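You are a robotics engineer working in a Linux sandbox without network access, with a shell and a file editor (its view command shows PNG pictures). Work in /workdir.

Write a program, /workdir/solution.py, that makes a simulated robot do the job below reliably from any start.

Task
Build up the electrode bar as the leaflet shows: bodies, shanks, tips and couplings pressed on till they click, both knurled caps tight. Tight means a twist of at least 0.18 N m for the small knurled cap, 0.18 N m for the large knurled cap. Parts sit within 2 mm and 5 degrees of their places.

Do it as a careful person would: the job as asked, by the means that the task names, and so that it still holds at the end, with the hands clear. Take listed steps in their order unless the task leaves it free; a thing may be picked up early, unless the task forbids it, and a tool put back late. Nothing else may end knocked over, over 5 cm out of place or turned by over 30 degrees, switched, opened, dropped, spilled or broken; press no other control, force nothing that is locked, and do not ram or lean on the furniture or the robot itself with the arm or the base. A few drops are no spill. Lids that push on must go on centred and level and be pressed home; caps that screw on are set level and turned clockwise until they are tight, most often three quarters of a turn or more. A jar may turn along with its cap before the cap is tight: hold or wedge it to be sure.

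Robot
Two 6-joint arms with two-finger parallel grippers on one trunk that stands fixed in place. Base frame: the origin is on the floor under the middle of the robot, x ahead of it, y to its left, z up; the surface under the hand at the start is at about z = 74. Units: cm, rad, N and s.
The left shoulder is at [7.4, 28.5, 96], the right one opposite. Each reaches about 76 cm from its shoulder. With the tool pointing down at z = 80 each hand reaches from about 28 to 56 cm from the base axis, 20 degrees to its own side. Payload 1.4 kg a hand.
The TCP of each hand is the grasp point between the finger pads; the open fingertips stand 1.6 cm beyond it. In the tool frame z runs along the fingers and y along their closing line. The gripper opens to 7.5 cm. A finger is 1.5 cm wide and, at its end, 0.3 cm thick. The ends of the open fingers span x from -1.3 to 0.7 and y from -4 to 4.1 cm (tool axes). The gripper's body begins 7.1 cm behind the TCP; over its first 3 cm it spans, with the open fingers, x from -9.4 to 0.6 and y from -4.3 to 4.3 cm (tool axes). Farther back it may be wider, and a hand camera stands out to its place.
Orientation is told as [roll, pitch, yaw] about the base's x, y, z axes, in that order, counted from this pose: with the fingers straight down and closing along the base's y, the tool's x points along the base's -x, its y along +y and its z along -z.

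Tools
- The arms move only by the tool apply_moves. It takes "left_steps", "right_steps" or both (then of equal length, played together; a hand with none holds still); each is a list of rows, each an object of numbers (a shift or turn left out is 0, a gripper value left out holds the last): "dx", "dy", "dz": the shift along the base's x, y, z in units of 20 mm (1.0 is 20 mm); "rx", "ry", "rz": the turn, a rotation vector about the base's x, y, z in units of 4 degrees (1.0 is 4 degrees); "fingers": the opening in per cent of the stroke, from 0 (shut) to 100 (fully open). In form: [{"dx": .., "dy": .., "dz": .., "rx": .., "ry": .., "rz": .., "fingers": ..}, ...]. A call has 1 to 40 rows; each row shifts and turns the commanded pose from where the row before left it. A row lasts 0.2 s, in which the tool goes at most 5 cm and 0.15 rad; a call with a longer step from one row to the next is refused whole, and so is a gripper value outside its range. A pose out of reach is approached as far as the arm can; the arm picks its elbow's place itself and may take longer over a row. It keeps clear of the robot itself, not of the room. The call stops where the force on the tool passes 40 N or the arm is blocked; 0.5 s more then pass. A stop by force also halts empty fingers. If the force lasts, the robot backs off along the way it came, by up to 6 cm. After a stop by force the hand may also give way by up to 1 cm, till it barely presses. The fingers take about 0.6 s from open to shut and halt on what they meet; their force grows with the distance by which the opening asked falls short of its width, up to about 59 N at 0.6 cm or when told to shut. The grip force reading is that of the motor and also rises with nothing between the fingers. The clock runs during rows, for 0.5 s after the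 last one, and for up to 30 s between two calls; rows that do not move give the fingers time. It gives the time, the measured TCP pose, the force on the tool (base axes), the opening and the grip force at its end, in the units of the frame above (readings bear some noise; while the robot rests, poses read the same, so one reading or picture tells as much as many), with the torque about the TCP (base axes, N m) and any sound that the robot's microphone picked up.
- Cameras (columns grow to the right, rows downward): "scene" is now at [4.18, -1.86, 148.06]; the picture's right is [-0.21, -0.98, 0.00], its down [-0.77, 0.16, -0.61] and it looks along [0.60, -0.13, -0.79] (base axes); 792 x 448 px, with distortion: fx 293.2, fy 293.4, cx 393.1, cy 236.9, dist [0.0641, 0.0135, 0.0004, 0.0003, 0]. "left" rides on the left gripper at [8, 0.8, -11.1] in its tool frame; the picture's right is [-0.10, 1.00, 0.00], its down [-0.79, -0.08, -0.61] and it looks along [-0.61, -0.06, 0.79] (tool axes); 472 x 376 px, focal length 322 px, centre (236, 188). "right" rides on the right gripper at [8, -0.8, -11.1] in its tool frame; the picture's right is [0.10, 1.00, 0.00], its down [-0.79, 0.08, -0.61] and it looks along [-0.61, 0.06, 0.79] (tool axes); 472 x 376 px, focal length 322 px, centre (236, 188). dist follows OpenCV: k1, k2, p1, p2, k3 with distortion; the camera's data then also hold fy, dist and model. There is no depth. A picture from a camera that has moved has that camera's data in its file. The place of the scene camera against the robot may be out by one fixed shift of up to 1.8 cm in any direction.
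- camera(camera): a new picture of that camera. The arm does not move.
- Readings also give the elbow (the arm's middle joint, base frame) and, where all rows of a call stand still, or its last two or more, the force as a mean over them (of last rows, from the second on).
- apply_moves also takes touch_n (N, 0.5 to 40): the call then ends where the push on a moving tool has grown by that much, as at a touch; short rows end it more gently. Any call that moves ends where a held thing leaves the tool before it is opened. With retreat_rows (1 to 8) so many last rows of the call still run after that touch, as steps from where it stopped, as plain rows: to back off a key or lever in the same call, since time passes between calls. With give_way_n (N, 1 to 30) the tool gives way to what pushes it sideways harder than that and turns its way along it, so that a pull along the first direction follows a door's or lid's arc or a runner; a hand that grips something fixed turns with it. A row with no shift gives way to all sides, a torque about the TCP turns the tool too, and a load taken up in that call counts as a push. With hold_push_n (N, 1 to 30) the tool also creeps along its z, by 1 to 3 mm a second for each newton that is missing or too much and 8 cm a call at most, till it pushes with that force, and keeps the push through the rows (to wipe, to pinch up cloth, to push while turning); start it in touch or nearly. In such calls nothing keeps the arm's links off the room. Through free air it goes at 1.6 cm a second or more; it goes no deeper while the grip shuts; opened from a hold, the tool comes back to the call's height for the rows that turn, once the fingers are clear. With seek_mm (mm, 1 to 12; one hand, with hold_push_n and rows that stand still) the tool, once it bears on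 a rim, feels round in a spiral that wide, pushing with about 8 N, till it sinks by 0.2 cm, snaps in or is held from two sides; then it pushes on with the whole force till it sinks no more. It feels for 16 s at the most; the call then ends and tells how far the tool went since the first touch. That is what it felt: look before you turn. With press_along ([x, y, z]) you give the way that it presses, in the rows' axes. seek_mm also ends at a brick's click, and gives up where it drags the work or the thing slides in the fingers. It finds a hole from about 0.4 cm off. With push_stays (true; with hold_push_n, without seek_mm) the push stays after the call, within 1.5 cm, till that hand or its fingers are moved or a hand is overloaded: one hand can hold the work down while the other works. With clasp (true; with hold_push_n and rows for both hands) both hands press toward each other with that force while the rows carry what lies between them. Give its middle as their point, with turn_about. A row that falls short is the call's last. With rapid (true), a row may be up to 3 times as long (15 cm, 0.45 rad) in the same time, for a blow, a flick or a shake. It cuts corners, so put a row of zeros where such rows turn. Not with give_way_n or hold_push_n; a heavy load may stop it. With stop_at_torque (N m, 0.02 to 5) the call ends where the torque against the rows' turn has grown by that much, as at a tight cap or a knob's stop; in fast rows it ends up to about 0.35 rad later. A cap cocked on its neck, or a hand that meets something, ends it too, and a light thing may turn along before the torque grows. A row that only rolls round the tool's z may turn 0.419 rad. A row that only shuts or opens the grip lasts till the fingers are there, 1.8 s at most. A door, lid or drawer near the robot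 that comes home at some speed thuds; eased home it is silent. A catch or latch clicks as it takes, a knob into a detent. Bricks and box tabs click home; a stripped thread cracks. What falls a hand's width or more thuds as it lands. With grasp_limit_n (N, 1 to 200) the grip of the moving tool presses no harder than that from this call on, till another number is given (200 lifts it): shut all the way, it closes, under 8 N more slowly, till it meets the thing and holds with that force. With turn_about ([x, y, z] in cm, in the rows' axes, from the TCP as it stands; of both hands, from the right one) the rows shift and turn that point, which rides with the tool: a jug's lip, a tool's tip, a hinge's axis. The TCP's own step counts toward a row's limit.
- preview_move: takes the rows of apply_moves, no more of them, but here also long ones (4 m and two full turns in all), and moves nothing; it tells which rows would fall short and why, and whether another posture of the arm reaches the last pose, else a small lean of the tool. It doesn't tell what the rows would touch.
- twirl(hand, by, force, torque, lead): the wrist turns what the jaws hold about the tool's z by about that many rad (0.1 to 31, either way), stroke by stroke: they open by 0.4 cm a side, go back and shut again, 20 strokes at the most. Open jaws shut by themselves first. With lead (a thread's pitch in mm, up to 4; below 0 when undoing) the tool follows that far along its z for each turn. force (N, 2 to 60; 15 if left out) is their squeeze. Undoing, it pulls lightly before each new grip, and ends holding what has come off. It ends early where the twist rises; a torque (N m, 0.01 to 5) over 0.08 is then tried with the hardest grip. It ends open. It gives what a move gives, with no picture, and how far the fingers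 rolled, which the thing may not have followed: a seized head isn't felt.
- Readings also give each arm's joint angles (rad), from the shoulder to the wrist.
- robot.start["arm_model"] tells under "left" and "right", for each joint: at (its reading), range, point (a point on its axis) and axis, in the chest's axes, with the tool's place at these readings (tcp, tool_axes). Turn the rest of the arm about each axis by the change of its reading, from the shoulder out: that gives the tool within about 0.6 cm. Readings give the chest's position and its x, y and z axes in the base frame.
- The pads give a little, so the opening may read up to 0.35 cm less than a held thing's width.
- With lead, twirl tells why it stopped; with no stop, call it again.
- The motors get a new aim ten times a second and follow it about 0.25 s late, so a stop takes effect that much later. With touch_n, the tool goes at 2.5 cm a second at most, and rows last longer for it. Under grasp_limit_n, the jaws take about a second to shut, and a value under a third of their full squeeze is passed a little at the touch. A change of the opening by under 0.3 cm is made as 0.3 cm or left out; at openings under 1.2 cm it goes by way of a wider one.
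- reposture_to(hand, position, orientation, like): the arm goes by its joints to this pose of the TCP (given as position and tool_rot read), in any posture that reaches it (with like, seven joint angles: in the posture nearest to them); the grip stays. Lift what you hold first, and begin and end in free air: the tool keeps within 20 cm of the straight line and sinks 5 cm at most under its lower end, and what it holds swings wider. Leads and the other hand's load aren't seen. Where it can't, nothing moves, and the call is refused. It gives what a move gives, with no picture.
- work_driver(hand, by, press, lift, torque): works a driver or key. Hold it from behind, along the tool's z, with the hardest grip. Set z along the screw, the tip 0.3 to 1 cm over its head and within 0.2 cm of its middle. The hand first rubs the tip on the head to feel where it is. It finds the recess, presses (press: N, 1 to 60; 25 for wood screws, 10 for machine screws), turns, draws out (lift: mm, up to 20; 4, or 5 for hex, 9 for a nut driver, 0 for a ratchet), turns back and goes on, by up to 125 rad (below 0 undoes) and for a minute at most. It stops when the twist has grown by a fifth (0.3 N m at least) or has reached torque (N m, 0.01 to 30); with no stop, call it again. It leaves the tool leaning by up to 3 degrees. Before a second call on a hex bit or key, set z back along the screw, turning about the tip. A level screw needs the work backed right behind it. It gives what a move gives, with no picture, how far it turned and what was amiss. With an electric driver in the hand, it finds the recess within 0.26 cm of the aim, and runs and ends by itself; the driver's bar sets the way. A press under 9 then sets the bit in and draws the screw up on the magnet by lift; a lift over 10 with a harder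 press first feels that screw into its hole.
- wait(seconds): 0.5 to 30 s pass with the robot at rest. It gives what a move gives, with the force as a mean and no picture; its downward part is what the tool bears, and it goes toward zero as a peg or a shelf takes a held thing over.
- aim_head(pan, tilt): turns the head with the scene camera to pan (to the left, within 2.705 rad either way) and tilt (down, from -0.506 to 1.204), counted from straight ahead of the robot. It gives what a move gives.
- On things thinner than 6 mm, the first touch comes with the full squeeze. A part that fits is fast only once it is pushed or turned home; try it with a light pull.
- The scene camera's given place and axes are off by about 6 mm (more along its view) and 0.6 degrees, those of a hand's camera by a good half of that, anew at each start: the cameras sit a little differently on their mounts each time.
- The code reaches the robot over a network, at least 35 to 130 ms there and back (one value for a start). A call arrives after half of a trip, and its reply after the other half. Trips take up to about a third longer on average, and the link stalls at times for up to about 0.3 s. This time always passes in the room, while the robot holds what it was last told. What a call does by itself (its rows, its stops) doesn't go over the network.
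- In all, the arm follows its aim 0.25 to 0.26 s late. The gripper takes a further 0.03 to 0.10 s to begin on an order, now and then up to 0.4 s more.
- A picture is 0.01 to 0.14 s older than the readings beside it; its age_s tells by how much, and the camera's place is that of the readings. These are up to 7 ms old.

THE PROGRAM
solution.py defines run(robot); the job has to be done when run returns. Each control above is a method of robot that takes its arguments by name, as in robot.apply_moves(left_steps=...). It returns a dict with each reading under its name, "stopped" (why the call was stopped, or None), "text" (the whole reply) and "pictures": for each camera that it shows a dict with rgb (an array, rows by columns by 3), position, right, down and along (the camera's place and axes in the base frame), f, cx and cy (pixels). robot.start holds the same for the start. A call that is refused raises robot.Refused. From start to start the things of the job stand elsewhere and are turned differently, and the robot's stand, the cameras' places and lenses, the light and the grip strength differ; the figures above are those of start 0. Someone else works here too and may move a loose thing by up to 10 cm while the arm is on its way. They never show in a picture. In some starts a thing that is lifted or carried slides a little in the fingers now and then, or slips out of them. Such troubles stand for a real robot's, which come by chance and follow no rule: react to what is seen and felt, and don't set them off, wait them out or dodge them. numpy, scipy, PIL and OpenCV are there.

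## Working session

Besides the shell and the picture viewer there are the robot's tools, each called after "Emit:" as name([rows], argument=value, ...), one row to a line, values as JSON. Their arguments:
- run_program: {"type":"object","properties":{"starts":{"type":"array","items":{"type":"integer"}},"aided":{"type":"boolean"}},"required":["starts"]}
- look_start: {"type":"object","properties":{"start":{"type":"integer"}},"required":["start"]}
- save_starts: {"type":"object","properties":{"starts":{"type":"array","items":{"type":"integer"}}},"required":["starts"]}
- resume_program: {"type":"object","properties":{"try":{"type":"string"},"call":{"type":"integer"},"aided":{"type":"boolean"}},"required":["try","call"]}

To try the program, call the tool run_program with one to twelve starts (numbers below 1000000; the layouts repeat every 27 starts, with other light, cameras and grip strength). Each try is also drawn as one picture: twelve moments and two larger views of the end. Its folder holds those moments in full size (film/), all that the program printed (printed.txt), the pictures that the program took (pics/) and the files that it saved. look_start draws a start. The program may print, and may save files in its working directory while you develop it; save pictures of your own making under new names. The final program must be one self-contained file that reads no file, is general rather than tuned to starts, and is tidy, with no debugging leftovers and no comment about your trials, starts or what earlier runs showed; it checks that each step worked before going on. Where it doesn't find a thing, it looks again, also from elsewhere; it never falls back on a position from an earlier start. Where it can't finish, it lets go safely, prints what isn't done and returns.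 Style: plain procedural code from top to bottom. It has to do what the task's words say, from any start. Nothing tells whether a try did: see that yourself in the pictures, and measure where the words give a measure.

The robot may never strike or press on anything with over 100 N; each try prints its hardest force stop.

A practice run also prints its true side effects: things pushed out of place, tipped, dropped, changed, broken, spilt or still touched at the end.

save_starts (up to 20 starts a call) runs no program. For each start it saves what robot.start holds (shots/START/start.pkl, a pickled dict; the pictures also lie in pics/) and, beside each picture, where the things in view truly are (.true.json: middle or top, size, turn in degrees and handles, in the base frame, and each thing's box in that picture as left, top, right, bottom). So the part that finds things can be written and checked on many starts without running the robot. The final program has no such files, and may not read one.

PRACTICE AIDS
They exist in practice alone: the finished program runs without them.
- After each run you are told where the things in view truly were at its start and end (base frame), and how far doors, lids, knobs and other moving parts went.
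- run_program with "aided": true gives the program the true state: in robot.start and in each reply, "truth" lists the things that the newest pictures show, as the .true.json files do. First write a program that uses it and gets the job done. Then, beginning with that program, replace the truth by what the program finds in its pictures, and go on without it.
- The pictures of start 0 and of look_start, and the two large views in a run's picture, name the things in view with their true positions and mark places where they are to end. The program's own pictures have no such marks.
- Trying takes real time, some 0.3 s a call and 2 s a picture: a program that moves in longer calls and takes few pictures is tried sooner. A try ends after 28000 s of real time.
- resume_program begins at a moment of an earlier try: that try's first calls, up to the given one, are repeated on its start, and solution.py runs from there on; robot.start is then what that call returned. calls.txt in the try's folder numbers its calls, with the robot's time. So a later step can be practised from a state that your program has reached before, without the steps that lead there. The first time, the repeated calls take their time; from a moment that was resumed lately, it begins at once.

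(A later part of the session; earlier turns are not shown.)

```bash
cd /workdir; cat src/p3_things.py
```

```text
# ---------------------------------------------------------------------------------------------- things

def turned_shape(colour, *pieces):
    """A turned part. Each piece is a convex run of (height, radius) from the end that goes in first."""
    angles = np.arange(20) * np.pi / 10
    ring = np.stack([np.cos(angles), np.sin(angles), 0 * angles], -1) * 1.008
    radius = max(r for piece in pieces for _, r in piece)
    length = max(z for piece in pieces for z, _ in piece)
    lying = [(about(2, yaw) @ about(1, np.pi / 2), radius) for yaw in np.radians(np.arange(0, 360, 15))]
    return dict(colour=colour, radius=radius, length=length, middle=np.array([0, 0, length / 2]), extent=length,
                pieces=[np.vstack([ring * r + z * UP for z, r in piece]) for piece in pieces],
                drums=np.array([(piece[0][0], piece[-1][0], max(r for _, r in piece)) for piece in pieces]),
                rests=[(np.eye(3), length / 2)] + lying)


def block_shape(colour, size, tilt, yaws):
    half = np.array(size) / 2
    corners = box_corners(-half, half)
    height = -(corners @ about(1, tilt).T)[:, 2].min()
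    return dict(colour=colour, half=half, middle=np.zeros(3), extent=max(size), pieces=[corners],
                rests=[(about(2, yaw) @ about(1, tilt), height) for yaw in np.radians(yaws)])


def drum(low, high, radius):
    return [(low, radius), (high, radius)]


def body(r):
    return turned_shape('copper', drum(0, 1.57, 0.78), drum(1.57, 3.55, r), drum(3.55, 4.35, r - 0.35))


def pin(r):
    return turned_shape('dark', drum(0, 1.55, r), drum(1.55, 1.75, r + 0.35), [(1.75, r), (3.5, r), (4.1, 0.4 * r)])


def cap(r):
    return turned_shape('copper', [(0, r), (2.6, r), (2.75, r - 0.13)])


def shank(length):
    return turned_shape('copper', drum(0, 1.6, 0.78), drum(1.6, length - 1.05, 1.07), drum(length - 1.05, length, 0.69))


def coupling(colour):
    return turned_shape(colour, drum(0, 1.38, 0.49), drum(1.38, 3.42, 0.99), drum(3.42, 4.65, 0.53))


TIP = turned_shape('copper', [(0, 0.92), (1.5, 0.92), (1.85, 0.78), (2.15, 0.35)])
SHAPES = {'leaflet': block_shape('white', (0.3, 42.4, 30), 0.52, np.arange(-30, 31, 3)),
          'white holder': block_shape('white', (11.2, 12, 2.6), 0, np.arange(0, 180, 6)),
          'black holder': block_shape('dark', (10.4, 17, 2.8), 0, np.arange(0, 180, 6)),
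          'small body': body(1.24), 'large body': body(1.64),
          'small bush': turned_shape('yellow', drum(0, 2.75, 0.67)), 'large bush': turned_shape('yellow', drum(0, 2.75, 0.87)),
          'small pin': pin(0.29), 'large pin': pin(0.47), 'small cap': cap(1.21), 'large cap': cap(1.63),
          'long tube': turned_shape('white', drum(0, 7.8, 0.35)), 'short tube': turned_shape('white', drum(0, 5.8, 0.35)),
          'long shank': shank(7.6), 'short shank': shank(5.6), 'first tip': TIP, 'second tip': TIP,
          'blue coupling': coupling('blue'), 'red coupling': coupling('red')}
FURNITURE = ('leaflet', 'white holder', 'black holder')
TUBE_FOOT, HOLDER_TOP = 0.6, 2.8

# The leaflet's order. For each part: its hole, the height of its foot on the bar, how far above
# that it meets what it goes into or over, and how it is fastened.
STEPS = {'small body': ('SMALL', 2.63, (1.57,), 'press'), 'large body': ('LARGE', 2.63, (1.57,), 'press'),
         'small bush': ('SMALL', 5.6, (1.4,), None), 'large bush': ('LARGE', 5.6, (1.4,), None),
         'small pin': ('SMALL', 5.8, (1.55,), None), 'large pin': ('LARGE', 5.8, (1.55,), None),
         'small cap': ('SMALL', 6.2, (3.7, 0.8), 'screw'), 'large cap': ('LARGE', 6.2, (3.7, 0.8), 'screw'),
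         'long tube': ('LONG', 1.6, (2.6,), None), 'short tube': ('SHORT', 1.6, (2.6,), None),
         'long shank': ('LONG', 2.6, (6.8, 1.6), 'press'), 'short shank': ('SHORT', 2.6, (4.8, 1.6), 'press'),
         'first tip': ('LONG', 9.15, (1.05,), 'press'), 'second tip': ('SHORT', 7.15, (1.05,), 'press'),
         'blue coupling': ('IN', 2.82, (1.38,), 'press'), 'red coupling': ('OUT', 2.82, (1.38,), 'press')}

THINGS = {}     # for each thing: its shape, its pose and its state ('lost', 'loose', 'held' or 'mounted')


def middle_of(thing):
    return thing['pos'] + thing['rot'] @ thing['middle']


def placed(thing, middle, rot, sunk=0.0):
    """A copy of the thing at another pose. So much of its lower end is sunk out of sight."""
    return dict(thing, pos=middle - rot @ thing['middle'], rot=rot, sunk=sunk)


def pieces_of(thing):
    floor = [-np.inf, -np.inf, thing['sunk'] or -np.inf]
    return [thing['pos'] + np.maximum(piece, floor) @ thing['rot'].T for piece in thing['pieces']]


def weight_of(thing):
    low, high, radius = thing['drums'].T
    return np.pi * radius ** 2 @ (high - low) * (0.065 if thing['colour'] == 'copper' else 0.02)


def seat_of(name, bar=None):
    """A copy of the part at its place on the bar."""
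    hole, height, entries, _ = STEPS[name]
    pos, rot = compose(bar or WORLD['bar'], np.array([0, HOLES[hole][0], height]), np.eye(3))
    return dict(THINGS[name], pos=pos, rot=rot, sunk=entries[-1] * ('cap' not in name and 'tip' not in name), entries=entries)


def bar_pieces():
    pos, rot = WORLD['bar']
    return [pos + box_corners((*-half, 0), (*half, top)) @ rot.T for half, top in ((BAR_HALF, BAR_TOP), (PLATE_HALF, PLATE_TOP))]


def evidence(view, colour):
    """For each pixel, from -1 to 1: has it this colour? Colours are judged against the bench's."""
    if 'colours' not in view:
        log = np.log(view['image'] + 10)
        tones = np.stack([log[..., 0] - log[..., 1], log[..., 2] - log[..., 1], log[..., 1]], -1)
        grey = np.median(tones[arm_mask(view) > 0], axis=0)
        bench = (tones[..., 0] < grey[0] - 0.14) & (np.abs(tones[..., 1] - grey[1]) < 0.16) & (tones[..., 2] > 4.1)
        u, v, light = np.moveaxis(tones - (np.median(tones[bench], axis=0) if bench.sum() > 2000 else [-0.24, 0, 4.85]), -1, 0)
        size, hue = np.hypot(u, v), np.degrees(np.arctan2(v, u))

        def tint(low, high, least):
            return np.minimum(np.minimum(hue - low, high - hue) / 5, (size - least) / 0.12)

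        neutral = (0.2 - np.hypot(np.maximum(u - 0.25, 0), v)) / 0.08
        brass = np.minimum(tint(-75, -25, 0.33), 0.4)
        white = np.minimum(neutral, np.minimum((u - 0.12) / 0.06, (light + 0.2) / 0.25))
        view['colours'] = dict(
            copper=np.maximum(tint(-54, -14, 0.36), np.minimum(white, np.minimum((light - 0.4) / 0.1, 0.4))),
            yellow=tint(-90, -54, 0.36), red=np.maximum(tint(-18, 12, 0.6), brass), blue=np.maximum(tint(70, 140, 0.22), brass),
            dark=np.minimum(neutral, np.minimum((2.5 * u - light - 0.65) / 0.2, (-0.12 - light) / 0.12)), white=white,
            bench=np.minimum((0.14 - u) / 0.05, (0.14 - np.abs(v)) / 0.05))
    return np.clip(view['colours'][colour], -1, 1).astype(np.float32)


def clutter(view, thing):
    """The pixels where the thing can't be told from what else is known, and those where it may be hidden."""
    alike, other = arm_mask(view), np.zeros(view['image'].shape[:2], np.uint8)
    bar, plate = bar_pieces()
    paint(alike if thing['colour'] == 'copper' else other, view, [bar])
    if thing['colour'] == 'dark':
        alike |= paint(np.zeros_like(other), view, [plate]) & ~other
    for known in THINGS.values():
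        if known['name'] != thing['name'] and known['state'] != 'lost':
            same = known['colour'] == thing['colour'] or known['name'] == 'leaflet' or (thing['colour'], known['name']) == ('dark', 'white holder')
            if same or 'tube' not in thing['name'] or known['name'] != 'black holder':
                paint(alike if same else other, view, pieces_of(known))
    return grown(alike, 2), grown(other, 1)


def outline(view, thing):
    """Points along the thing's outline in a picture, their pixels and their outward normals."""
    hulls = []
    for piece in pieces_of(thing):
        corners = piece[cv2.convexHull(project(view, piece).astype(np.float32), returnPoints=False).ravel()]
        pixels = project(view, corners)
        sides = np.roll(pixels, -1, 0) - pixels
        hulls.append((corners, pixels, unit(sides[:, ::-1] * [1, -1]), np.r_[0, np.cumsum(np.linalg.norm(sides, axis=1))]))
    spacing = max(2.0, sum(hull[3][-1] for hull in hulls) / 200)
    found = []
    for corners, _, normals, run in hulls:
        where = np.interp(np.arange(spacing / 2, run[-1], spacing), run, np.arange(len(run)))
        side = where.astype(int)
        points = corners[side] + (where % 1)[:, None] * (np.roll(corners, -1, 0) - corners)[side]
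        pixels = project(view, points)
        beyond = pixels + 1.2 * normals[side]
        free = np.all([((beyond[:, None] - hull[1]) * hull[2]).sum(2).max(1) > 0 for hull in hulls], axis=0)
        found.append((points[free], pixels[free], normals[side][free]))
    return [np.concatenate(column) for column in zip(*found)]


def refine(thing, view, prior, reaches=(0.6, 0.4, 0.25, 0.15, 0.15), mask=None):
    """Moves a copy of the thing till its outline fits. It gets the share of edges that agree, and that was in view."""
    thing, start = dict(thing, fit=0.0, seen=0.0), thing
    if not in_picture(view, middle_of(thing), thing['extent'] / 2):
        return thing
    image = 20 * evidence(view, thing['colour'])[..., None]
    mask = np.bitwise_or(*clutter(view, thing)) if mask is None else mask
    grain = max(0.08, thing['extent'] / 60)
    for reach in reaches:
        middle = middle_of(thing)
        points, pixels, normals = outline(view, thing)
        seen = unmasked(mask, pixels)
        if seen.sum() < 8:
            return dict(start, fit=0.0, seen=0.0)
        scale = max(1.0, grain * view['f'] / np.linalg.norm(middle - view['pos']))
        shifts, strengths = find_edges(image, pixels[seen], normals[seen], round(scale * reach / 0.08), -np.ones((seen.sum(), 1)))
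        slopes = edge_slopes(view, points[seen], normals[seen], middle)
        step, information, fit = robust_step(slopes / scale, shifts / scale, strengths, reach / 0.08, prior, change_of(start, thing))
        thing = dict(changed(thing, step), fit=fit, seen=seen.mean(), information=information)
    return thing


def sharpen(thing, view, prior, start, mask):
    """Fits a thing that is nearly right to the picture's plain edges, which are finer than those of its colour."""
    for reach in (4, 3, 2, 2):
        points, pixels, normals = outline(view, thing)
        seen = unmasked(mask, pixels)
        if seen.sum() < 8:
            return dict(thing, fit=0.0, seen=0.0)
        shifts, strengths = find_edges(view['image'], pixels[seen], normals[seen], reach, np.zeros((seen.sum(), 3)))
        slopes = edge_slopes(view, points[seen], normals[seen], middle_of(thing))
        step, _, fit = robust_step(slopes, shifts, strengths, reach, prior, change_of(start, thing))
        thing = dict(changed(thing, step), fit=fit, seen=seen.mean())
    return thing


def change_of(thing, moved):
    return np.r_[middle_of(moved) - middle_of(thing), turn_vector(moved['rot'] @ thing['rot'].T)]


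def changed(thing, step):
    return placed(thing, middle_of(thing) + step[:3], turn(step[3:]) @ thing['rot'], thing['sunk'])


def in_picture(view, point, radius=0.0):
    depth = (point - view['pos']) @ view['rot'][:, 2]
    return depth > 5 and (np.abs(project(view, point) - view['centre']) < view['centre'] + radius * view['f'] / depth).all()


def resting_prior(thing, height):
    """How freely a thing at rest may differ from its guessed pose, given how well its height is known."""
    tilt = 0.005 if thing['rot'][2, 2] > 0.8 and not thing['sunk'] else height / 4
    return spread(2, 2, height, tilt, tilt, 0.3)


def weighed(view, thing):
    """The evidence for the thing, without what else is known."""
    alike, other = clutter(view, thing)
    image = evidence(view, thing['colour'])
    return np.where(other > 0, np.maximum(image, 0), image) * (alike == 0)


def seeds(view, image, thing, height):
    """The places on the bench where patches of the picture could be the thing."""
    patches = cv2.morphologyEx((image > 0.45).astype(np.uint8), cv2.MORPH_CLOSE, np.ones((3, 3), np.uint8))
    count, labels, stats, _ = cv2.connectedComponentsWithStats(patches)
    depth = cv2.blur(patches.astype(np.float32), (2 * int(thing['extent']) + 3,) * 2)
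    for label in np.flatnonzero(stats[:, 4] > 12)[1:]:
        rows, columns = np.nonzero(labels == label)
        weights = depth[rows, columns] ** 4
        place = at_height(view, np.array([columns @ weights, rows @ weights]) / weights.sum(), height)
        area = stats[label, 4] * (np.linalg.norm(place - view['pos']) / view['f']) ** 2
        if 0.03 < area / thing['extent'] ** 2 < 8 and 20 < place[0] < 95 and -80 < place[1] < 60:
            yield place


def best_rest(thing, seed, views, images):
    """The thing in that resting pose near a seed in which it covers most evidence. That area is its merit."""
    cell = max(0.2, thing['extent'] / 30)
    shift, half = 14, int(0.65 * thing['extent'] / cell) + 6
    grid = np.stack(np.meshgrid(*[np.arange(-half - shift, half + shift + 1) * cell] * 2, [0.0]), -1)[:, :, 0] + seed
    maps = []
    for view, image in zip(views, images):
        if in_picture(view, seed):
            pixels = project(view, grid)
            maps.append((view, sample(image, pixels) * unmasked(np.zeros(image.shape), pixels)))
    maps = sorted(maps, key=lambda pair: -np.abs(pair[1][half:-half, half:-half]).sum())[:3]
    rests = [(rot, TABLE + height, 0.0) for rot, height in thing['rests']]
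    if 'tube' in thing['name']:
        rests[0] = (np.eye(3), rests[0][1] + TUBE_FOOT, HOLDER_TOP - TUBE_FOOT)
    best = dict(thing, merit=0.0)
    for rot, height, sunk in rests if maps else ():
        guess, score = placed(thing, np.r_[seed[:2], height], rot, sunk), 0
        for view, flat in maps:
            stencil, down = np.zeros((8 * half + 4,) * 2, np.uint8), view['pos'][2] - seed[2]
            for piece in pieces_of(guess):
                cast = view['pos'] + (piece - view['pos']) * down / np.maximum(view['pos'][2] - piece[:, 2:], 1) - seed
                cv2.fillConvexPoly(stencil, cv2.convexHull(np.rint(32 * (cast[:, :2] / cell + half) + 12).astype(np.int32)), 255, shift=3)
            stencil = cv2.resize(stencil, None, fx=0.25, fy=0.25, interpolation=cv2.INTER_AREA).astype(np.float32) / 255
            cover = cv2.matchTemplate(flat, stencil, cv2.TM_CCORR)
            score = score + (0.9 * cv2.dilate(cover, np.ones((3, 3))) + 0.1 * cover) * cell ** 2 * down / np.linalg.norm(view['pos'] - seed) / len(maps)
        row, column = np.unravel_index(np.argmax(score), score.shape)
        if score[row, column] > best['merit']:
            best = dict(guess, merit=score[row, column], pos=guess['pos'] + cell * np.array([column - shift, row - shift, 0]))
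    return dict(best, fit=None)


def fuse(thing, views, height):
    """Fits a thing at rest in each picture, and weighs the results."""
    matrix, vector, fits = resting_prior(thing, height), np.zeros(6), [(0.0, 1e-3)]
    for view in views:
        found = refine(thing, view, resting_prior(thing, min(height, 0.15)))
        fits.append((found['fit'], found['seen']))
        if found['fit'] > 0.45 and found['seen'] > 0.3:
            ray = np.r_[middle_of(found) - view['pos'], 0, 0, 0]
            noise = np.diag([(0.006 * np.linalg.norm(ray)) ** 2] * 3 + [0.01 ** 2] * 3) + np.outer(ray, ray) * 0.06 ** 2
            weight = np.linalg.inv(np.linalg.inv(found['information'] + spread(9, 9, 9, 2, 2, 2)) + noise)
            matrix, vector = matrix + weight, vector + weight @ change_of(thing, found)
    fit, seen = np.transpose(fits)
    return dict(changed(thing, np.linalg.solve(matrix, vector)), fit=fit @ seen ** 2 / (seen @ seen), seen=seen.max())


def settle(thing, views):
    """Refines a thing that was just found. It may lie on the bar's plate, and either way round."""
    bar_pos, bar_rot = WORLD['bar']
    ends = (thing['pos'] + np.outer(np.linspace(0, 2, 5), thing['rot'] @ thing['middle']) - bar_pos) @ bar_rot
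    height = 0.5 if 'drums' in thing and (np.abs(ends[:, :2]) < PLATE_HALF + 0.8).all(1).any() else 0.05
    found = dict(fuse(thing, views, height), lead=1.0)
    if len(thing['pieces']) > 1 and abs(thing['rot'][2, 2]) < 0.5:
        back = fuse(placed(found, middle_of(found), found['rot'] @ about(0, np.pi)), views, height)
        found = dict(back if back['fit'] > found['fit'] else found, lead=abs(back['fit'] - found['fit']))
    return found


def search(names, views):
    """Looks for lost things in these pictures, the plainest first."""
    for colour in dict.fromkeys(THINGS[name]['colour'] for name in names):
        guesses = {}
        while lost := [THINGS[name] for name in names if THINGS[name]['state'] == 'lost' and THINGS[name]['colour'] == colour]:
            images = [weighed(view, lost[0]) for view in views]
            height = TABLE + lost[0]['rests'][0][1] + (1.7 if 'tube' in lost[0]['name'] else 0)
            for place in [place for view, image in zip(views, images) for place in seeds(view, image, lost[0], height)]:
                for thing in lost:
                    if all(np.linalg.norm(place - key[1:]) > 1.8 for key in guesses if key[0] == thing['name']):
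                        guesses[(thing['name'], *place)] = best_rest(thing, place, views, images)
            while guesses:
                key = max(guesses, key=lambda key: guesses[key]['merit'])
                found = guesses[key]
                if found['merit'] <= 0.2 or found['fit'] is not None:
                    break
                found = settle(found, views)
                guesses[key] = dict(found, merit=found['merit'] * found['fit'] ** 2 * (found['fit'] > 0.5 and found['seen'] > 0.4))
            if not guesses or found['merit'] <= 0.2:
                break
            THINGS[found['name']].update(found, state='loose', examined=False)
            guesses = {key: guess for key, guess in guesses.items() if key[0] != found['name']
                       and np.linalg.norm(middle_of(guess) - middle_of(found)) > (guess['extent'] + found['extent']) / 2 + 1}
```

```bash
cd /workdir; cat src/p4_room.py src/p5_plan.py
```

```text
# ---------------------------------------------------------------------------------------------- room to move

MAP_CORNER, MAP_CELL, MAP_SIZE = np.array([10.0, -85.0]), 0.2, (450, 800)
MAP_RINGS = np.array([0, 0.2, 0.4, 0.6, 1.0, 1.4, 2.0])


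def surface(piece, spacing):
    """Points spread over a convex piece."""
    shares = np.array([(i, j, 12 - i - j) for i in range(13) for j in range(13 - i)]) / 12
    points = np.vstack([piece, (shares @ piece[ConvexHull(piece).simplices]).reshape(-1, 3)])
    kept = []
    while len(points):
        kept.append(points[0])
        points = points[np.linalg.norm(points - points[0], axis=1) > 0.8 * spacing]
    return np.array(kept)


def hand_point_table():
    """Points on the shut hand: x, y, z, the side to which they open, and the room that they need."""
    rows = []
    for i, piece in enumerate(hand_pieces(0, True)):
        spacing, margin = ((0.55, 0.12), (1.2, 0.4), (2.0, 0.7))[min(i // 2, 2)]
        rows += [(*point, (1 - 2 * (i % 2)) * (i < 6), margin) for point in surface(piece, spacing)]
    return np.array(rows)


HAND_POINTS = hand_point_table()


def hand_points(gap):
    return HAND_POINTS[:, :3] + np.outer(HAND_POINTS[:, 3], [0, gap / 2, 0]), HAND_POINTS[:, 4]


def carried(pos, rot, points):
    """Points given in a frame, for one pose of it or an array of poses."""
    return pos[..., None, :] + points @ np.swapaxes(rot, -1, -2)


def map_bench(without=()):
    """Maps the height of all that stands on the bench, and the highest within some distances."""
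    heights = np.zeros(MAP_SIZE, np.float32)
    standing = [thing for thing in THINGS.values() if thing['state'] not in ('lost', 'held') and thing['name'] not in without]
    for piece in bar_pieces() + [piece for thing in standing for piece in pieces_of(dict(thing, sunk=0.0))]:
        cells = (piece[:, :2] - MAP_CORNER) / MAP_CELL
        low, high = np.clip([np.floor(cells.min(0)), np.ceil(cells.max(0)) + 1], 0, MAP_SIZE).astype(int)
        places = np.stack(np.meshgrid(*map(np.arange, low, high), indexing='ij'), -1) * MAP_CELL + MAP_CORNER
        sides, faces = ConvexHull(piece[:, :2]).equations, ConvexHull(piece).equations
        faces = faces[faces[:, 2] > 0.05]
        inside = (places @ sides[:, :2].T + sides[:, 2] < 0.05).all(-1)
        top = ((places @ faces[:, :2].T + faces[:, 3]) / -faces[:, 2]).min(-1)
        window = heights[low[0]:high[0], low[1]:high[1]]
        window[:] = np.maximum(window, top * inside)
    WORLD['heights'] = np.stack([grown(heights, round(ring / MAP_CELL)) for ring in MAP_RINGS], -1)


def heights_at(points):
    index = np.clip(np.rint((points[..., :2] - MAP_CORNER) / MAP_CELL).astype(int), 0, np.array(MAP_SIZE) - 1)
    return index[..., 0], index[..., 1]


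def room_of(points, margins):
    """For each set of points, how much more room it has than it needs: to the things, and to the bench."""
    rows, columns = heights_at(points)
    near = points[..., 2] < WORLD['heights'][rows, columns, -1] + 2
    above = np.maximum(points[near][:, 2:] - WORLD['heights'][rows[near], columns[near]], 0)
    distance = np.full(near.shape, 2.0)
    distance[near] = np.hypot(above, np.r_[0, MAP_RINGS[1:] + MAP_RINGS[:-1]] / 2).min(1)
    return (distance - margins).min(-1), (points[..., 2] - TABLE - margins).min(-1)


def hand_room(pos, rot, gap, load=None):
    points, margins = hand_points(gap)
    if load is not None:
        extra = carried(*load['grasp'], np.vstack(load['pieces'])[::3])
        points, margins = np.vstack([points, extra]), np.r_[margins, np.full(len(extra), 0.3)]
    return room_of(carried(pos, rot, points), margins)


def room_between_hands(pos, rot, gap, other_gap):
    """The spare room of a hand at poses given in the other hand's tool frame."""
    points, margins = hand_points(gap)
    points = carried(pos, rot, points).astype(np.float32)
    planes = [np.unique(ConvexHull(piece).equations.round(4), axis=0).astype(np.float32) for piece in hand_pieces(other_gap, True)]
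    return (np.min([(points @ faces[:, :3].T + faces[:, 3]).max(-1) for faces in planes], axis=0) - margins).min(-1)


def room_between_arms(hand, q, other_q):
    """The spare room between the arms' links."""
    links = []
    for name, angles in ((hand, q), (OTHER[hand], other_q)):
        _, rot, joints, _ = true_chain(name, angles)
        ends = np.vstack([joints[1:5], joints[4] + 6 * rot[:, 2]])
        links.append(np.vstack([np.linspace(a, b, 5) for a, b in zip(ends, ends[1:])]))
    return np.linalg.norm(links[0][:, None] - links[1], axis=2).min() - 13


def relative(frame, pos, rot):
    """Poses as seen from a frame."""
    return (pos - frame[0]) @ frame[1], frame[1].T @ rot


def compose(frame, pos, rot):
    return frame[0] + (frame[1] @ pos[..., None])[..., 0], frame[1] @ rot


def inverted(pos, rot):
    return -pos @ rot, rot.T


def backed(pos, rot, distance):
    """Tool poses drawn back along the fingers."""
    return pos - distance * rot[..., 2], rot


def room_on_the_way(hand, stations, gap):
    """The spare room at the poses that the hand passes as its joints move evenly from station to station."""
    other = ARM[OTHER[hand]]
    angles = [readings_for(hand, *station) for station in stations]
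    angles = np.vstack([np.linspace(a, b, int(np.abs(b - a).max() / 0.04) + 2) for a, b in zip(angles, angles[1:])])
    pos, rot = (np.array(column) for column in zip(*(true_chain(hand, q)[:2] for q in angles)))
    room = np.minimum(*hand_room(pos, rot, gap, THINGS.get(ARM[hand]['held'])))
    if np.linalg.norm(pos - pose(OTHER[hand])[0], axis=1).min() < 50:
        room = np.minimum(room, room_between_hands(*relative(pose(OTHER[hand]), pos, rot), gap, other['gap']))
    return np.minimum(room, [room_between_arms(hand, q, other['q']) for q in angles])


def parking(hand):
    return np.array([20, 48 * SIDE[hand], 100.0]), tool_rotation(0.5 * SIDE[hand])


def lifted(hand, station):
    """Stations above or behind a station that the arm reaches, the nearest first."""
    pos, rot = station
    inward = unit(np.array([6, 30 * SIDE[hand], pos[2]]) - pos)
    options = [pos + shift for shift in (6 * UP, -6 * rot[:, 2], 6 * UP + 5 * inward, 12 * UP + 4 * inward, 10 * UP + 12 * inward)]
    return [[]] + [[(option, rot)] for option in options if ease(hand, option, rot) > -0.2]


def travel(hand, pos, rot, gap=None):
    """Takes the hand to a pose by a way that is clear."""
    start, goal = pose(hand), (pos, rot)
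    wide = max(ARM[hand]['gap'], gap or 0)
    home = [(np.array([30, 22 * SIDE[hand], 96.0]), tool_rotation(-0.3 * SIDE[hand]))]
    ways = [first + between + last for between in ([], home) for first in lifted(hand, start) for last in lifted(hand, goal)]
    best = (-np.inf, [])
    for way in sorted(ways, key=lambda way: len(way) + 3 * any(station is home[0] for station in way)):
        room = room_on_the_way(hand, [start, *way, goal], wide)
        needed = np.minimum(1.0, np.minimum(room[0] + 0.15 * np.arange(len(room)), room[-1] + 0.15 * np.arange(len(room))[::-1]))
        best = max(best, ((room - needed).min(), way), key=lambda option: option[0])
        if best[0] > -0.1:
            break
    if best[0] < -0.8:
        raise Trouble(f'the {hand} hand has no clear way')
    angles = [ARM[hand]['q']] + [readings_for(hand, *station) for station in (*best[1], goal)]
    ARM[hand]['trim'] = np.zeros(6)
    must(play(hand, [step for a, b in zip(angles, angles[1:]) for step in jointwise(hand, a, b)] + [command_for(hand, angles[-1])], gap))


def park(hand):
    if np.linalg.norm(pose(hand)[0] - parking(hand)[0]) > 4:
        travel(hand, *parking(hand))


def viewpoint(hand, points, distance, earlier=(), gap=0.0):
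    """The tool pose from which the hand's camera shows these points best, and from another side than before."""
    yaw, lean, roll, ray = (a.ravel() for a in np.meshgrid(np.arange(-160, 161, 16), np.arange(-24, 49, 12), (-15, 0, 15), (0.25, 0.45)))
    rot = tool_rotation(*np.radians([yaw, lean, roll]))
    rays = (rot @ np.stack([-np.sin(ray), 0 * ray, np.cos(ray)], -1)[..., None])[..., 0]
    mount, target = ARM[hand]['mount'], points.mean(0)
    rot, rays, far = np.tile(rot, (3, 1, 1)), np.tile(rays, (3, 1)), np.repeat([1, 1.25, 1.6], len(rot))
    eyes = target - distance * far[:, None] * rays
    pos = eyes - rot @ mount[0]
    reached = (ease(hand, pos, rot) > 0.2) & (pos[:, 0] > 20)
    pos, rot, rays, far, eyes = (a[reached] for a in (pos, rot, rays, far, eyes))
    camera = dict(WORLD['lens'][hand], pos=mount[0], rot=mount[1])
    mask = grown(paint(np.zeros(camera['size'], np.uint8), camera, hand_pieces(gap, False)), 10)
    shown = unmasked(mask, project(camera, (points - pos[:, None]) @ rot))
    for step in (1.5, 3, 5):
        between = points + step * unit(eyes[:, None] - points)
        shown &= between[..., 2] > WORLD['heights'][(*heights_at(between), 0)]
    cost = 5 * (1 - shown.mean(1)) + 2 * (far - 1) + 3 * np.maximum(0.8 + rays[:, 2], 0)
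    cost += 0.15 * np.linalg.norm(readings_for(hand, pos, rot) - ARM[hand]['q'], axis=1)
    for view in earlier:
        cost += 1.2 * np.exp(-(np.linalg.norm(rays - unit(target - view['pos']), axis=1) / 0.4) ** 2)
        cost += 0.5 * np.exp(-(np.linalg.norm(rot[:, :, 1] - view['tools'][view['name']][1][:, 1], axis=1) / 0.7) ** 2) if view['name'] == hand else 0
    for i in np.argsort(cost)[:200]:
        if min(hand_room(pos[i], rot[i], max(gap, 3), THINGS.get(ARM[hand]['held']))) > 1.0 and pos[i][2] > TABLE + 7:
            return pos[i], rot[i]
    raise Trouble(f'the {hand} hand finds no place to look from')


# ---------------------------------------------------------------------------------------------- planning

BACK_OFF = 3.5
REGRIP_COST = 2.0
SLANTS = np.radians([0, 10, 20, 30, 40, 48, 55, 68, 90, 112, 125, -12, -25, -40, -48, -55, -68, -90, -112, -125])
ALL_ROUND = np.radians(np.arange(0, 360, 10))
PAD = np.array([[0.5, 0, 1.6], [-0.65, 0, 1.6], [-3.1, 0, -1.2], [0.6, 0, -1.2]])


def grip_drum(thing):
    """The stretch of a part that the fingers take: its low end, its high end and its radius."""
    return thing['drums'][-1] - [0, 0.4, 0] if 'pin' in thing['name'] else max(thing['drums'], key=lambda drum: drum[2])


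def grasps_of(thing):
    """The ways to hold a part: its pose in the tool frame, the slant of its axis there, and a cost."""
    low, high, radius = grip_drum(thing)
    axis_points = np.arange(low + 0.025, high, 0.05)
    grasps = []
    for slant in SLANTS:
        rot = about(1, slant + np.pi)
        across = rot[:, 0] * np.sign(rot[2, 0])
        overhang = ((PAD[:2] - [-0.15, 0, 1.6]) @ across).max()
        steep = abs(slant) > 0.8
        for beyond in np.unique(np.minimum((0.85, 0.6, 0.35), thing['radius'] - 0.15)) if steep else (0.7,):
            options = []
            for level in np.arange(high + 0.2, low - 0.1, -max(0.25, (high - low) / 12)):
                pos = np.array([-0.15, 0, 1.6 - ((beyond - overhang) / across[2] if steep else 0.62)]) - level * rot[:, 2]
                x, _, z = (pos + axis_points[:, None] * rot[:, 2]).T
                touching = axis_points[(z < 1.6) & (x < 0.5) & (x > -0.6 - 0.9 * (1.55 - z))]
                clear = 'pin' not in thing['name'] or ((PAD - pos) @ rot[:, 2]).min() > low + 0.1
                if len(touching) >= (12 if radius > 0.5 else 6) and touching.max() - level < 2.6 and clear:
                    cost = 2.5 * max(0, 1.35 - 0.05 * len(touching))
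                    cost += steep * (0.2 * abs(touching.mean() - thing['length'] / 2) + 2 * max(0.7 - beyond, 0))
                    options.append(dict(pose=(pos, rot), slant=slant, level=level, cost=cost))
            if options:
                best = int(np.argmin([option['cost'] + 0.01 * abs(option['level'] - high + 1.2) for option in options]))
                grasps += [options[i] for i in sorted({0, best // 3, 2 * best // 3, best, (best + len(options)) // 2})]
    return grasps


def holds(hand, thing, places, grasps, lift, turns=ALL_ROUND):
    """For each place of a part, each grasp and each turn round its axis: the cost, the tool's pose and the opening."""
    frames = np.array([axis_frame(rot[:, 2]) for _, rot in places])[:, None, None] @ about(2, turns)
    shift, spin = (np.array(column)[:, None] for column in zip(*(inverted(*grasp['pose']) for grasp in grasps)))
    pos, rot = compose((np.array([pos for pos, _ in places])[:, None, None], frames), shift, spin)
    cost, gaps = np.full(pos.shape[:3], np.inf), np.zeros(pos.shape[:3])
    index = np.nonzero((rot[..., 2, 2] < -0.5) & (np.abs(rot[..., 2, 1]) < 0.4))
    spare_reach = np.minimum(ease(hand, pos[index], rot[index]), ease(hand, pos[index] + lift * UP, rot[index]) + 0.1)
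    index, spare_reach = tuple(i[spare_reach > 0] for i in index), spare_reach[spare_reach > 0]
    p, r = pos[index], rot[index]
    base = 2 * np.maximum(1 - spare_reach, 0) ** 2 + 2 * (1 + r[:, 2, 2]) + 6 * r[:, 2, 1] ** 2
    todo = np.ones(len(p), bool)
    for spare, extra in ((1.3, 0), (0.7, 0.8)):
        gap = max(2 * grip_drum(thing)[2] + spare, 1.3)
        things, bench = np.full((2, len(p)), -1.0)
        things[todo], bench[todo] = hand_room(p[todo], r[todo], gap)
        clear = (things > 0) & (bench > 0)
        things[clear] = np.minimum(things[clear], hand_room(*backed(p[clear], r[clear], 0.5 * BACK_OFF), gap)[0])
        total = base + extra + 5 * np.maximum(0.6 - things, 0) ** 2 + 3 * np.maximum(0.25 - bench, 0)
        better = (things > 0) & (bench > 0) & (total < cost[index])
        chosen = tuple(i[better] for i in index)
        cost[chosen], gaps[chosen] = total[better], gap
        todo = (bench > 0) & (things > -0.4) & (things < 0.3)
    return dict(hand=hand, grasps=grasps, cost=cost + np.array([[grasp['cost']] for grasp in grasps]), pos=pos, rot=rot, gap=gaps)


def hold_in(table, place, grasp, turn_index=None):
    """One hold out of a table, at its best turn unless one is given."""
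    at = place, grasp, table['cost'][place, grasp].argmin() if turn_index is None else turn_index
    return dict(hand=table['hand'], grasp=table['grasps'][grasp], cost=table['cost'][at], gap=table['gap'][at],
                tool=(table['pos'][at], table['rot'][at]))


def free_places(thing):
    """The part at poses in which it could rest on the bench with room round it, and a cost for each."""
    grid = np.stack(np.meshgrid(np.arange(27, 68, 3.0), np.arange(-57, 57, 3.0)), -1).reshape(-1, 2)
    inside = -(grid @ WORLD['floor'][:, :2].T + WORLD['floor'][:, 2]).max(1)
    taken = cv2.distanceTransform((WORLD['heights'][..., 0] == 0).astype(np.uint8), cv2.DIST_L2, 3) * MAP_CELL
    room = taken[heights_at(grid)] - thing['length'] / 2
    costs = 0.2 * np.maximum(5 - inside, 0) + 0.25 * np.maximum(4 - room, 0) + 0.008 * np.linalg.norm(grid - middle_of(thing)[:2], axis=1)
    spots = [i for i in np.argsort(costs) if inside[i] > 0 and room[i] > 1.5][:90]
    stands = thing['rot'][2, 2] > 0.8 and 'tube' not in thing['name']
    rests = thing['rests'][:1] if stands else thing['rests'][1::2]
    places = [placed(thing, np.r_[grid[i], TABLE + height], rot) for i in spots for rot, height in rests]
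    return places, np.repeat(costs[spots], len(rests)), ALL_ROUND[::2] if stands else np.radians([90, -90])


def lever(pos, rot):
    """How far the wrist's first joint is to the side of a tool that pushes down."""
    return np.linalg.norm((rot @ (WRIST_TO_TCP + [0, 0, WRIST]))[..., :2], axis=-1)


def pressing_hold(thing):
    """The hold in which a part on the bar is best pushed down."""
    map_bench([thing['name']])
    grasps, options = [grasp for grasp in grasps_of(thing) if abs(grasp['slant']) < 0.9], []
    for hand in ARM:
        table = holds(hand, thing, [(thing['pos'], thing['rot'])], grasps, 0)
        table['cost'] += 0.25 * lever(table['pos'], table['rot'])
        options.append(hold_in(table, 0, table['cost'][0].min(1).argmin()))
    return min(options, key=lambda hold: hold['cost'])


def turning_hold(thing):
    """The hold from which a cap is best turned clockwise, and the angle of the stroke."""
    map_bench([thing['name']])
    grasps, options = [grasp for grasp in grasps_of(thing) if abs(grasp['slant']) < 0.6], []
    for hand in ARM:
        table = holds(hand, thing, [(thing['pos'], thing['rot'])], grasps, 0)
        for steps in (3, 6, 9, 12):
            worst = np.max([np.roll(table['cost'][0], i, 1) for i in range(steps + 1)], axis=0)
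            worst += np.array([[2 * abs(grasp['slant']) + 12 / steps] for grasp in grasps])
            hold = hold_in(table, 0, *np.unravel_index(worst.argmin(), worst.shape))
            options.append((dict(hold, cost=worst.min()), ALL_ROUND[steps]))
    return min(options, key=lambda option: option[0]['cost'])


def plan(thing, seat, holder):
    """The next leg of the cheapest way to get a part to its seat: the hold that takes it, the one that leaves it, and where."""
    map_bench([thing['name']])
    grasps = grasps_of(thing)
    if holder:
        grasps.append(dict(pose=thing['grasp'], slant=np.inf, level=0.0, cost=0.0))
    picks = [holds(hand, thing, [(thing['pos'], thing['rot'])], grasps, thing['sunk'] + 2) for hand in ARM]
    finals = [holds(hand, thing, [(seat['pos'], seat['rot'])], grasps, seat['entries'][0] + 1.5) for hand in ARM]
    pick_cost, final_cost = (np.array([table['cost'][0].min(1) for table in tables]) for tables in (picks, finals))
    if holder:
        pick_cost[:] = np.inf
        pick_cost[list(ARM).index(holder), -1] = 0
    h, g = np.unravel_index(np.argmin(pick_cost + final_cost), pick_cost.shape)
    best = dict(cost=pick_cost[h, g] + final_cost[h, g], pick=hold_in(picks[h], 0, g), drop=hold_in(finals[h], 0, g), place=None)
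    if best['cost'] < pick_cost.min() + final_cost.min() + REGRIP_COST + 1 or np.isinf(pick_cost.min()):
        return best
    places, place_cost, turns = free_places(thing)
    if not places:
        return best
    resting = np.min([holds(hand, thing, [(place['pos'], place['rot']) for place in places[::7]], grasps, 2, turns)['cost'].min((0, 2))
                      for hand in ARM], axis=0)
    slants = np.array([grasp['slant'] for grasp in grasps])
    scores = [np.where(slants == slant, cost + resting, np.inf) for cost in (*pick_cost, *final_cost) for slant in set(slants)]
    useful = sorted({int(score.argmin()) for score in scores if np.isfinite(score.min())})
    if not useful:
        return best
    tables = [holds(hand, thing, [(place['pos'], place['rot']) for place in places], [grasps[g] for g in useful], 2, turns) for hand in ARM]
    rest_cost = np.array([table['cost'].min(2) for table in tables])
    to_go = (rest_cost + final_cost[:, None, useful]).min((0, 2))
    for _ in range(3):
        leaving = rest_cost + (to_go + place_cost)[:, None] + REGRIP_COST
        to_go = np.minimum(to_go, (rest_cost + leaving.min(1, keepdims=True)).min((0, 2)))
    total = leaving + pick_cost[:, None, useful]
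    h, p, g = np.unravel_index(np.argmin(total), total.shape)
    if total[h, p, g] < best['cost']:
        best = dict(cost=total[h, p, g], pick=hold_in(picks[h], 0, useful[g]), drop=hold_in(tables[h], p, g), place=places[p])
    return best
```

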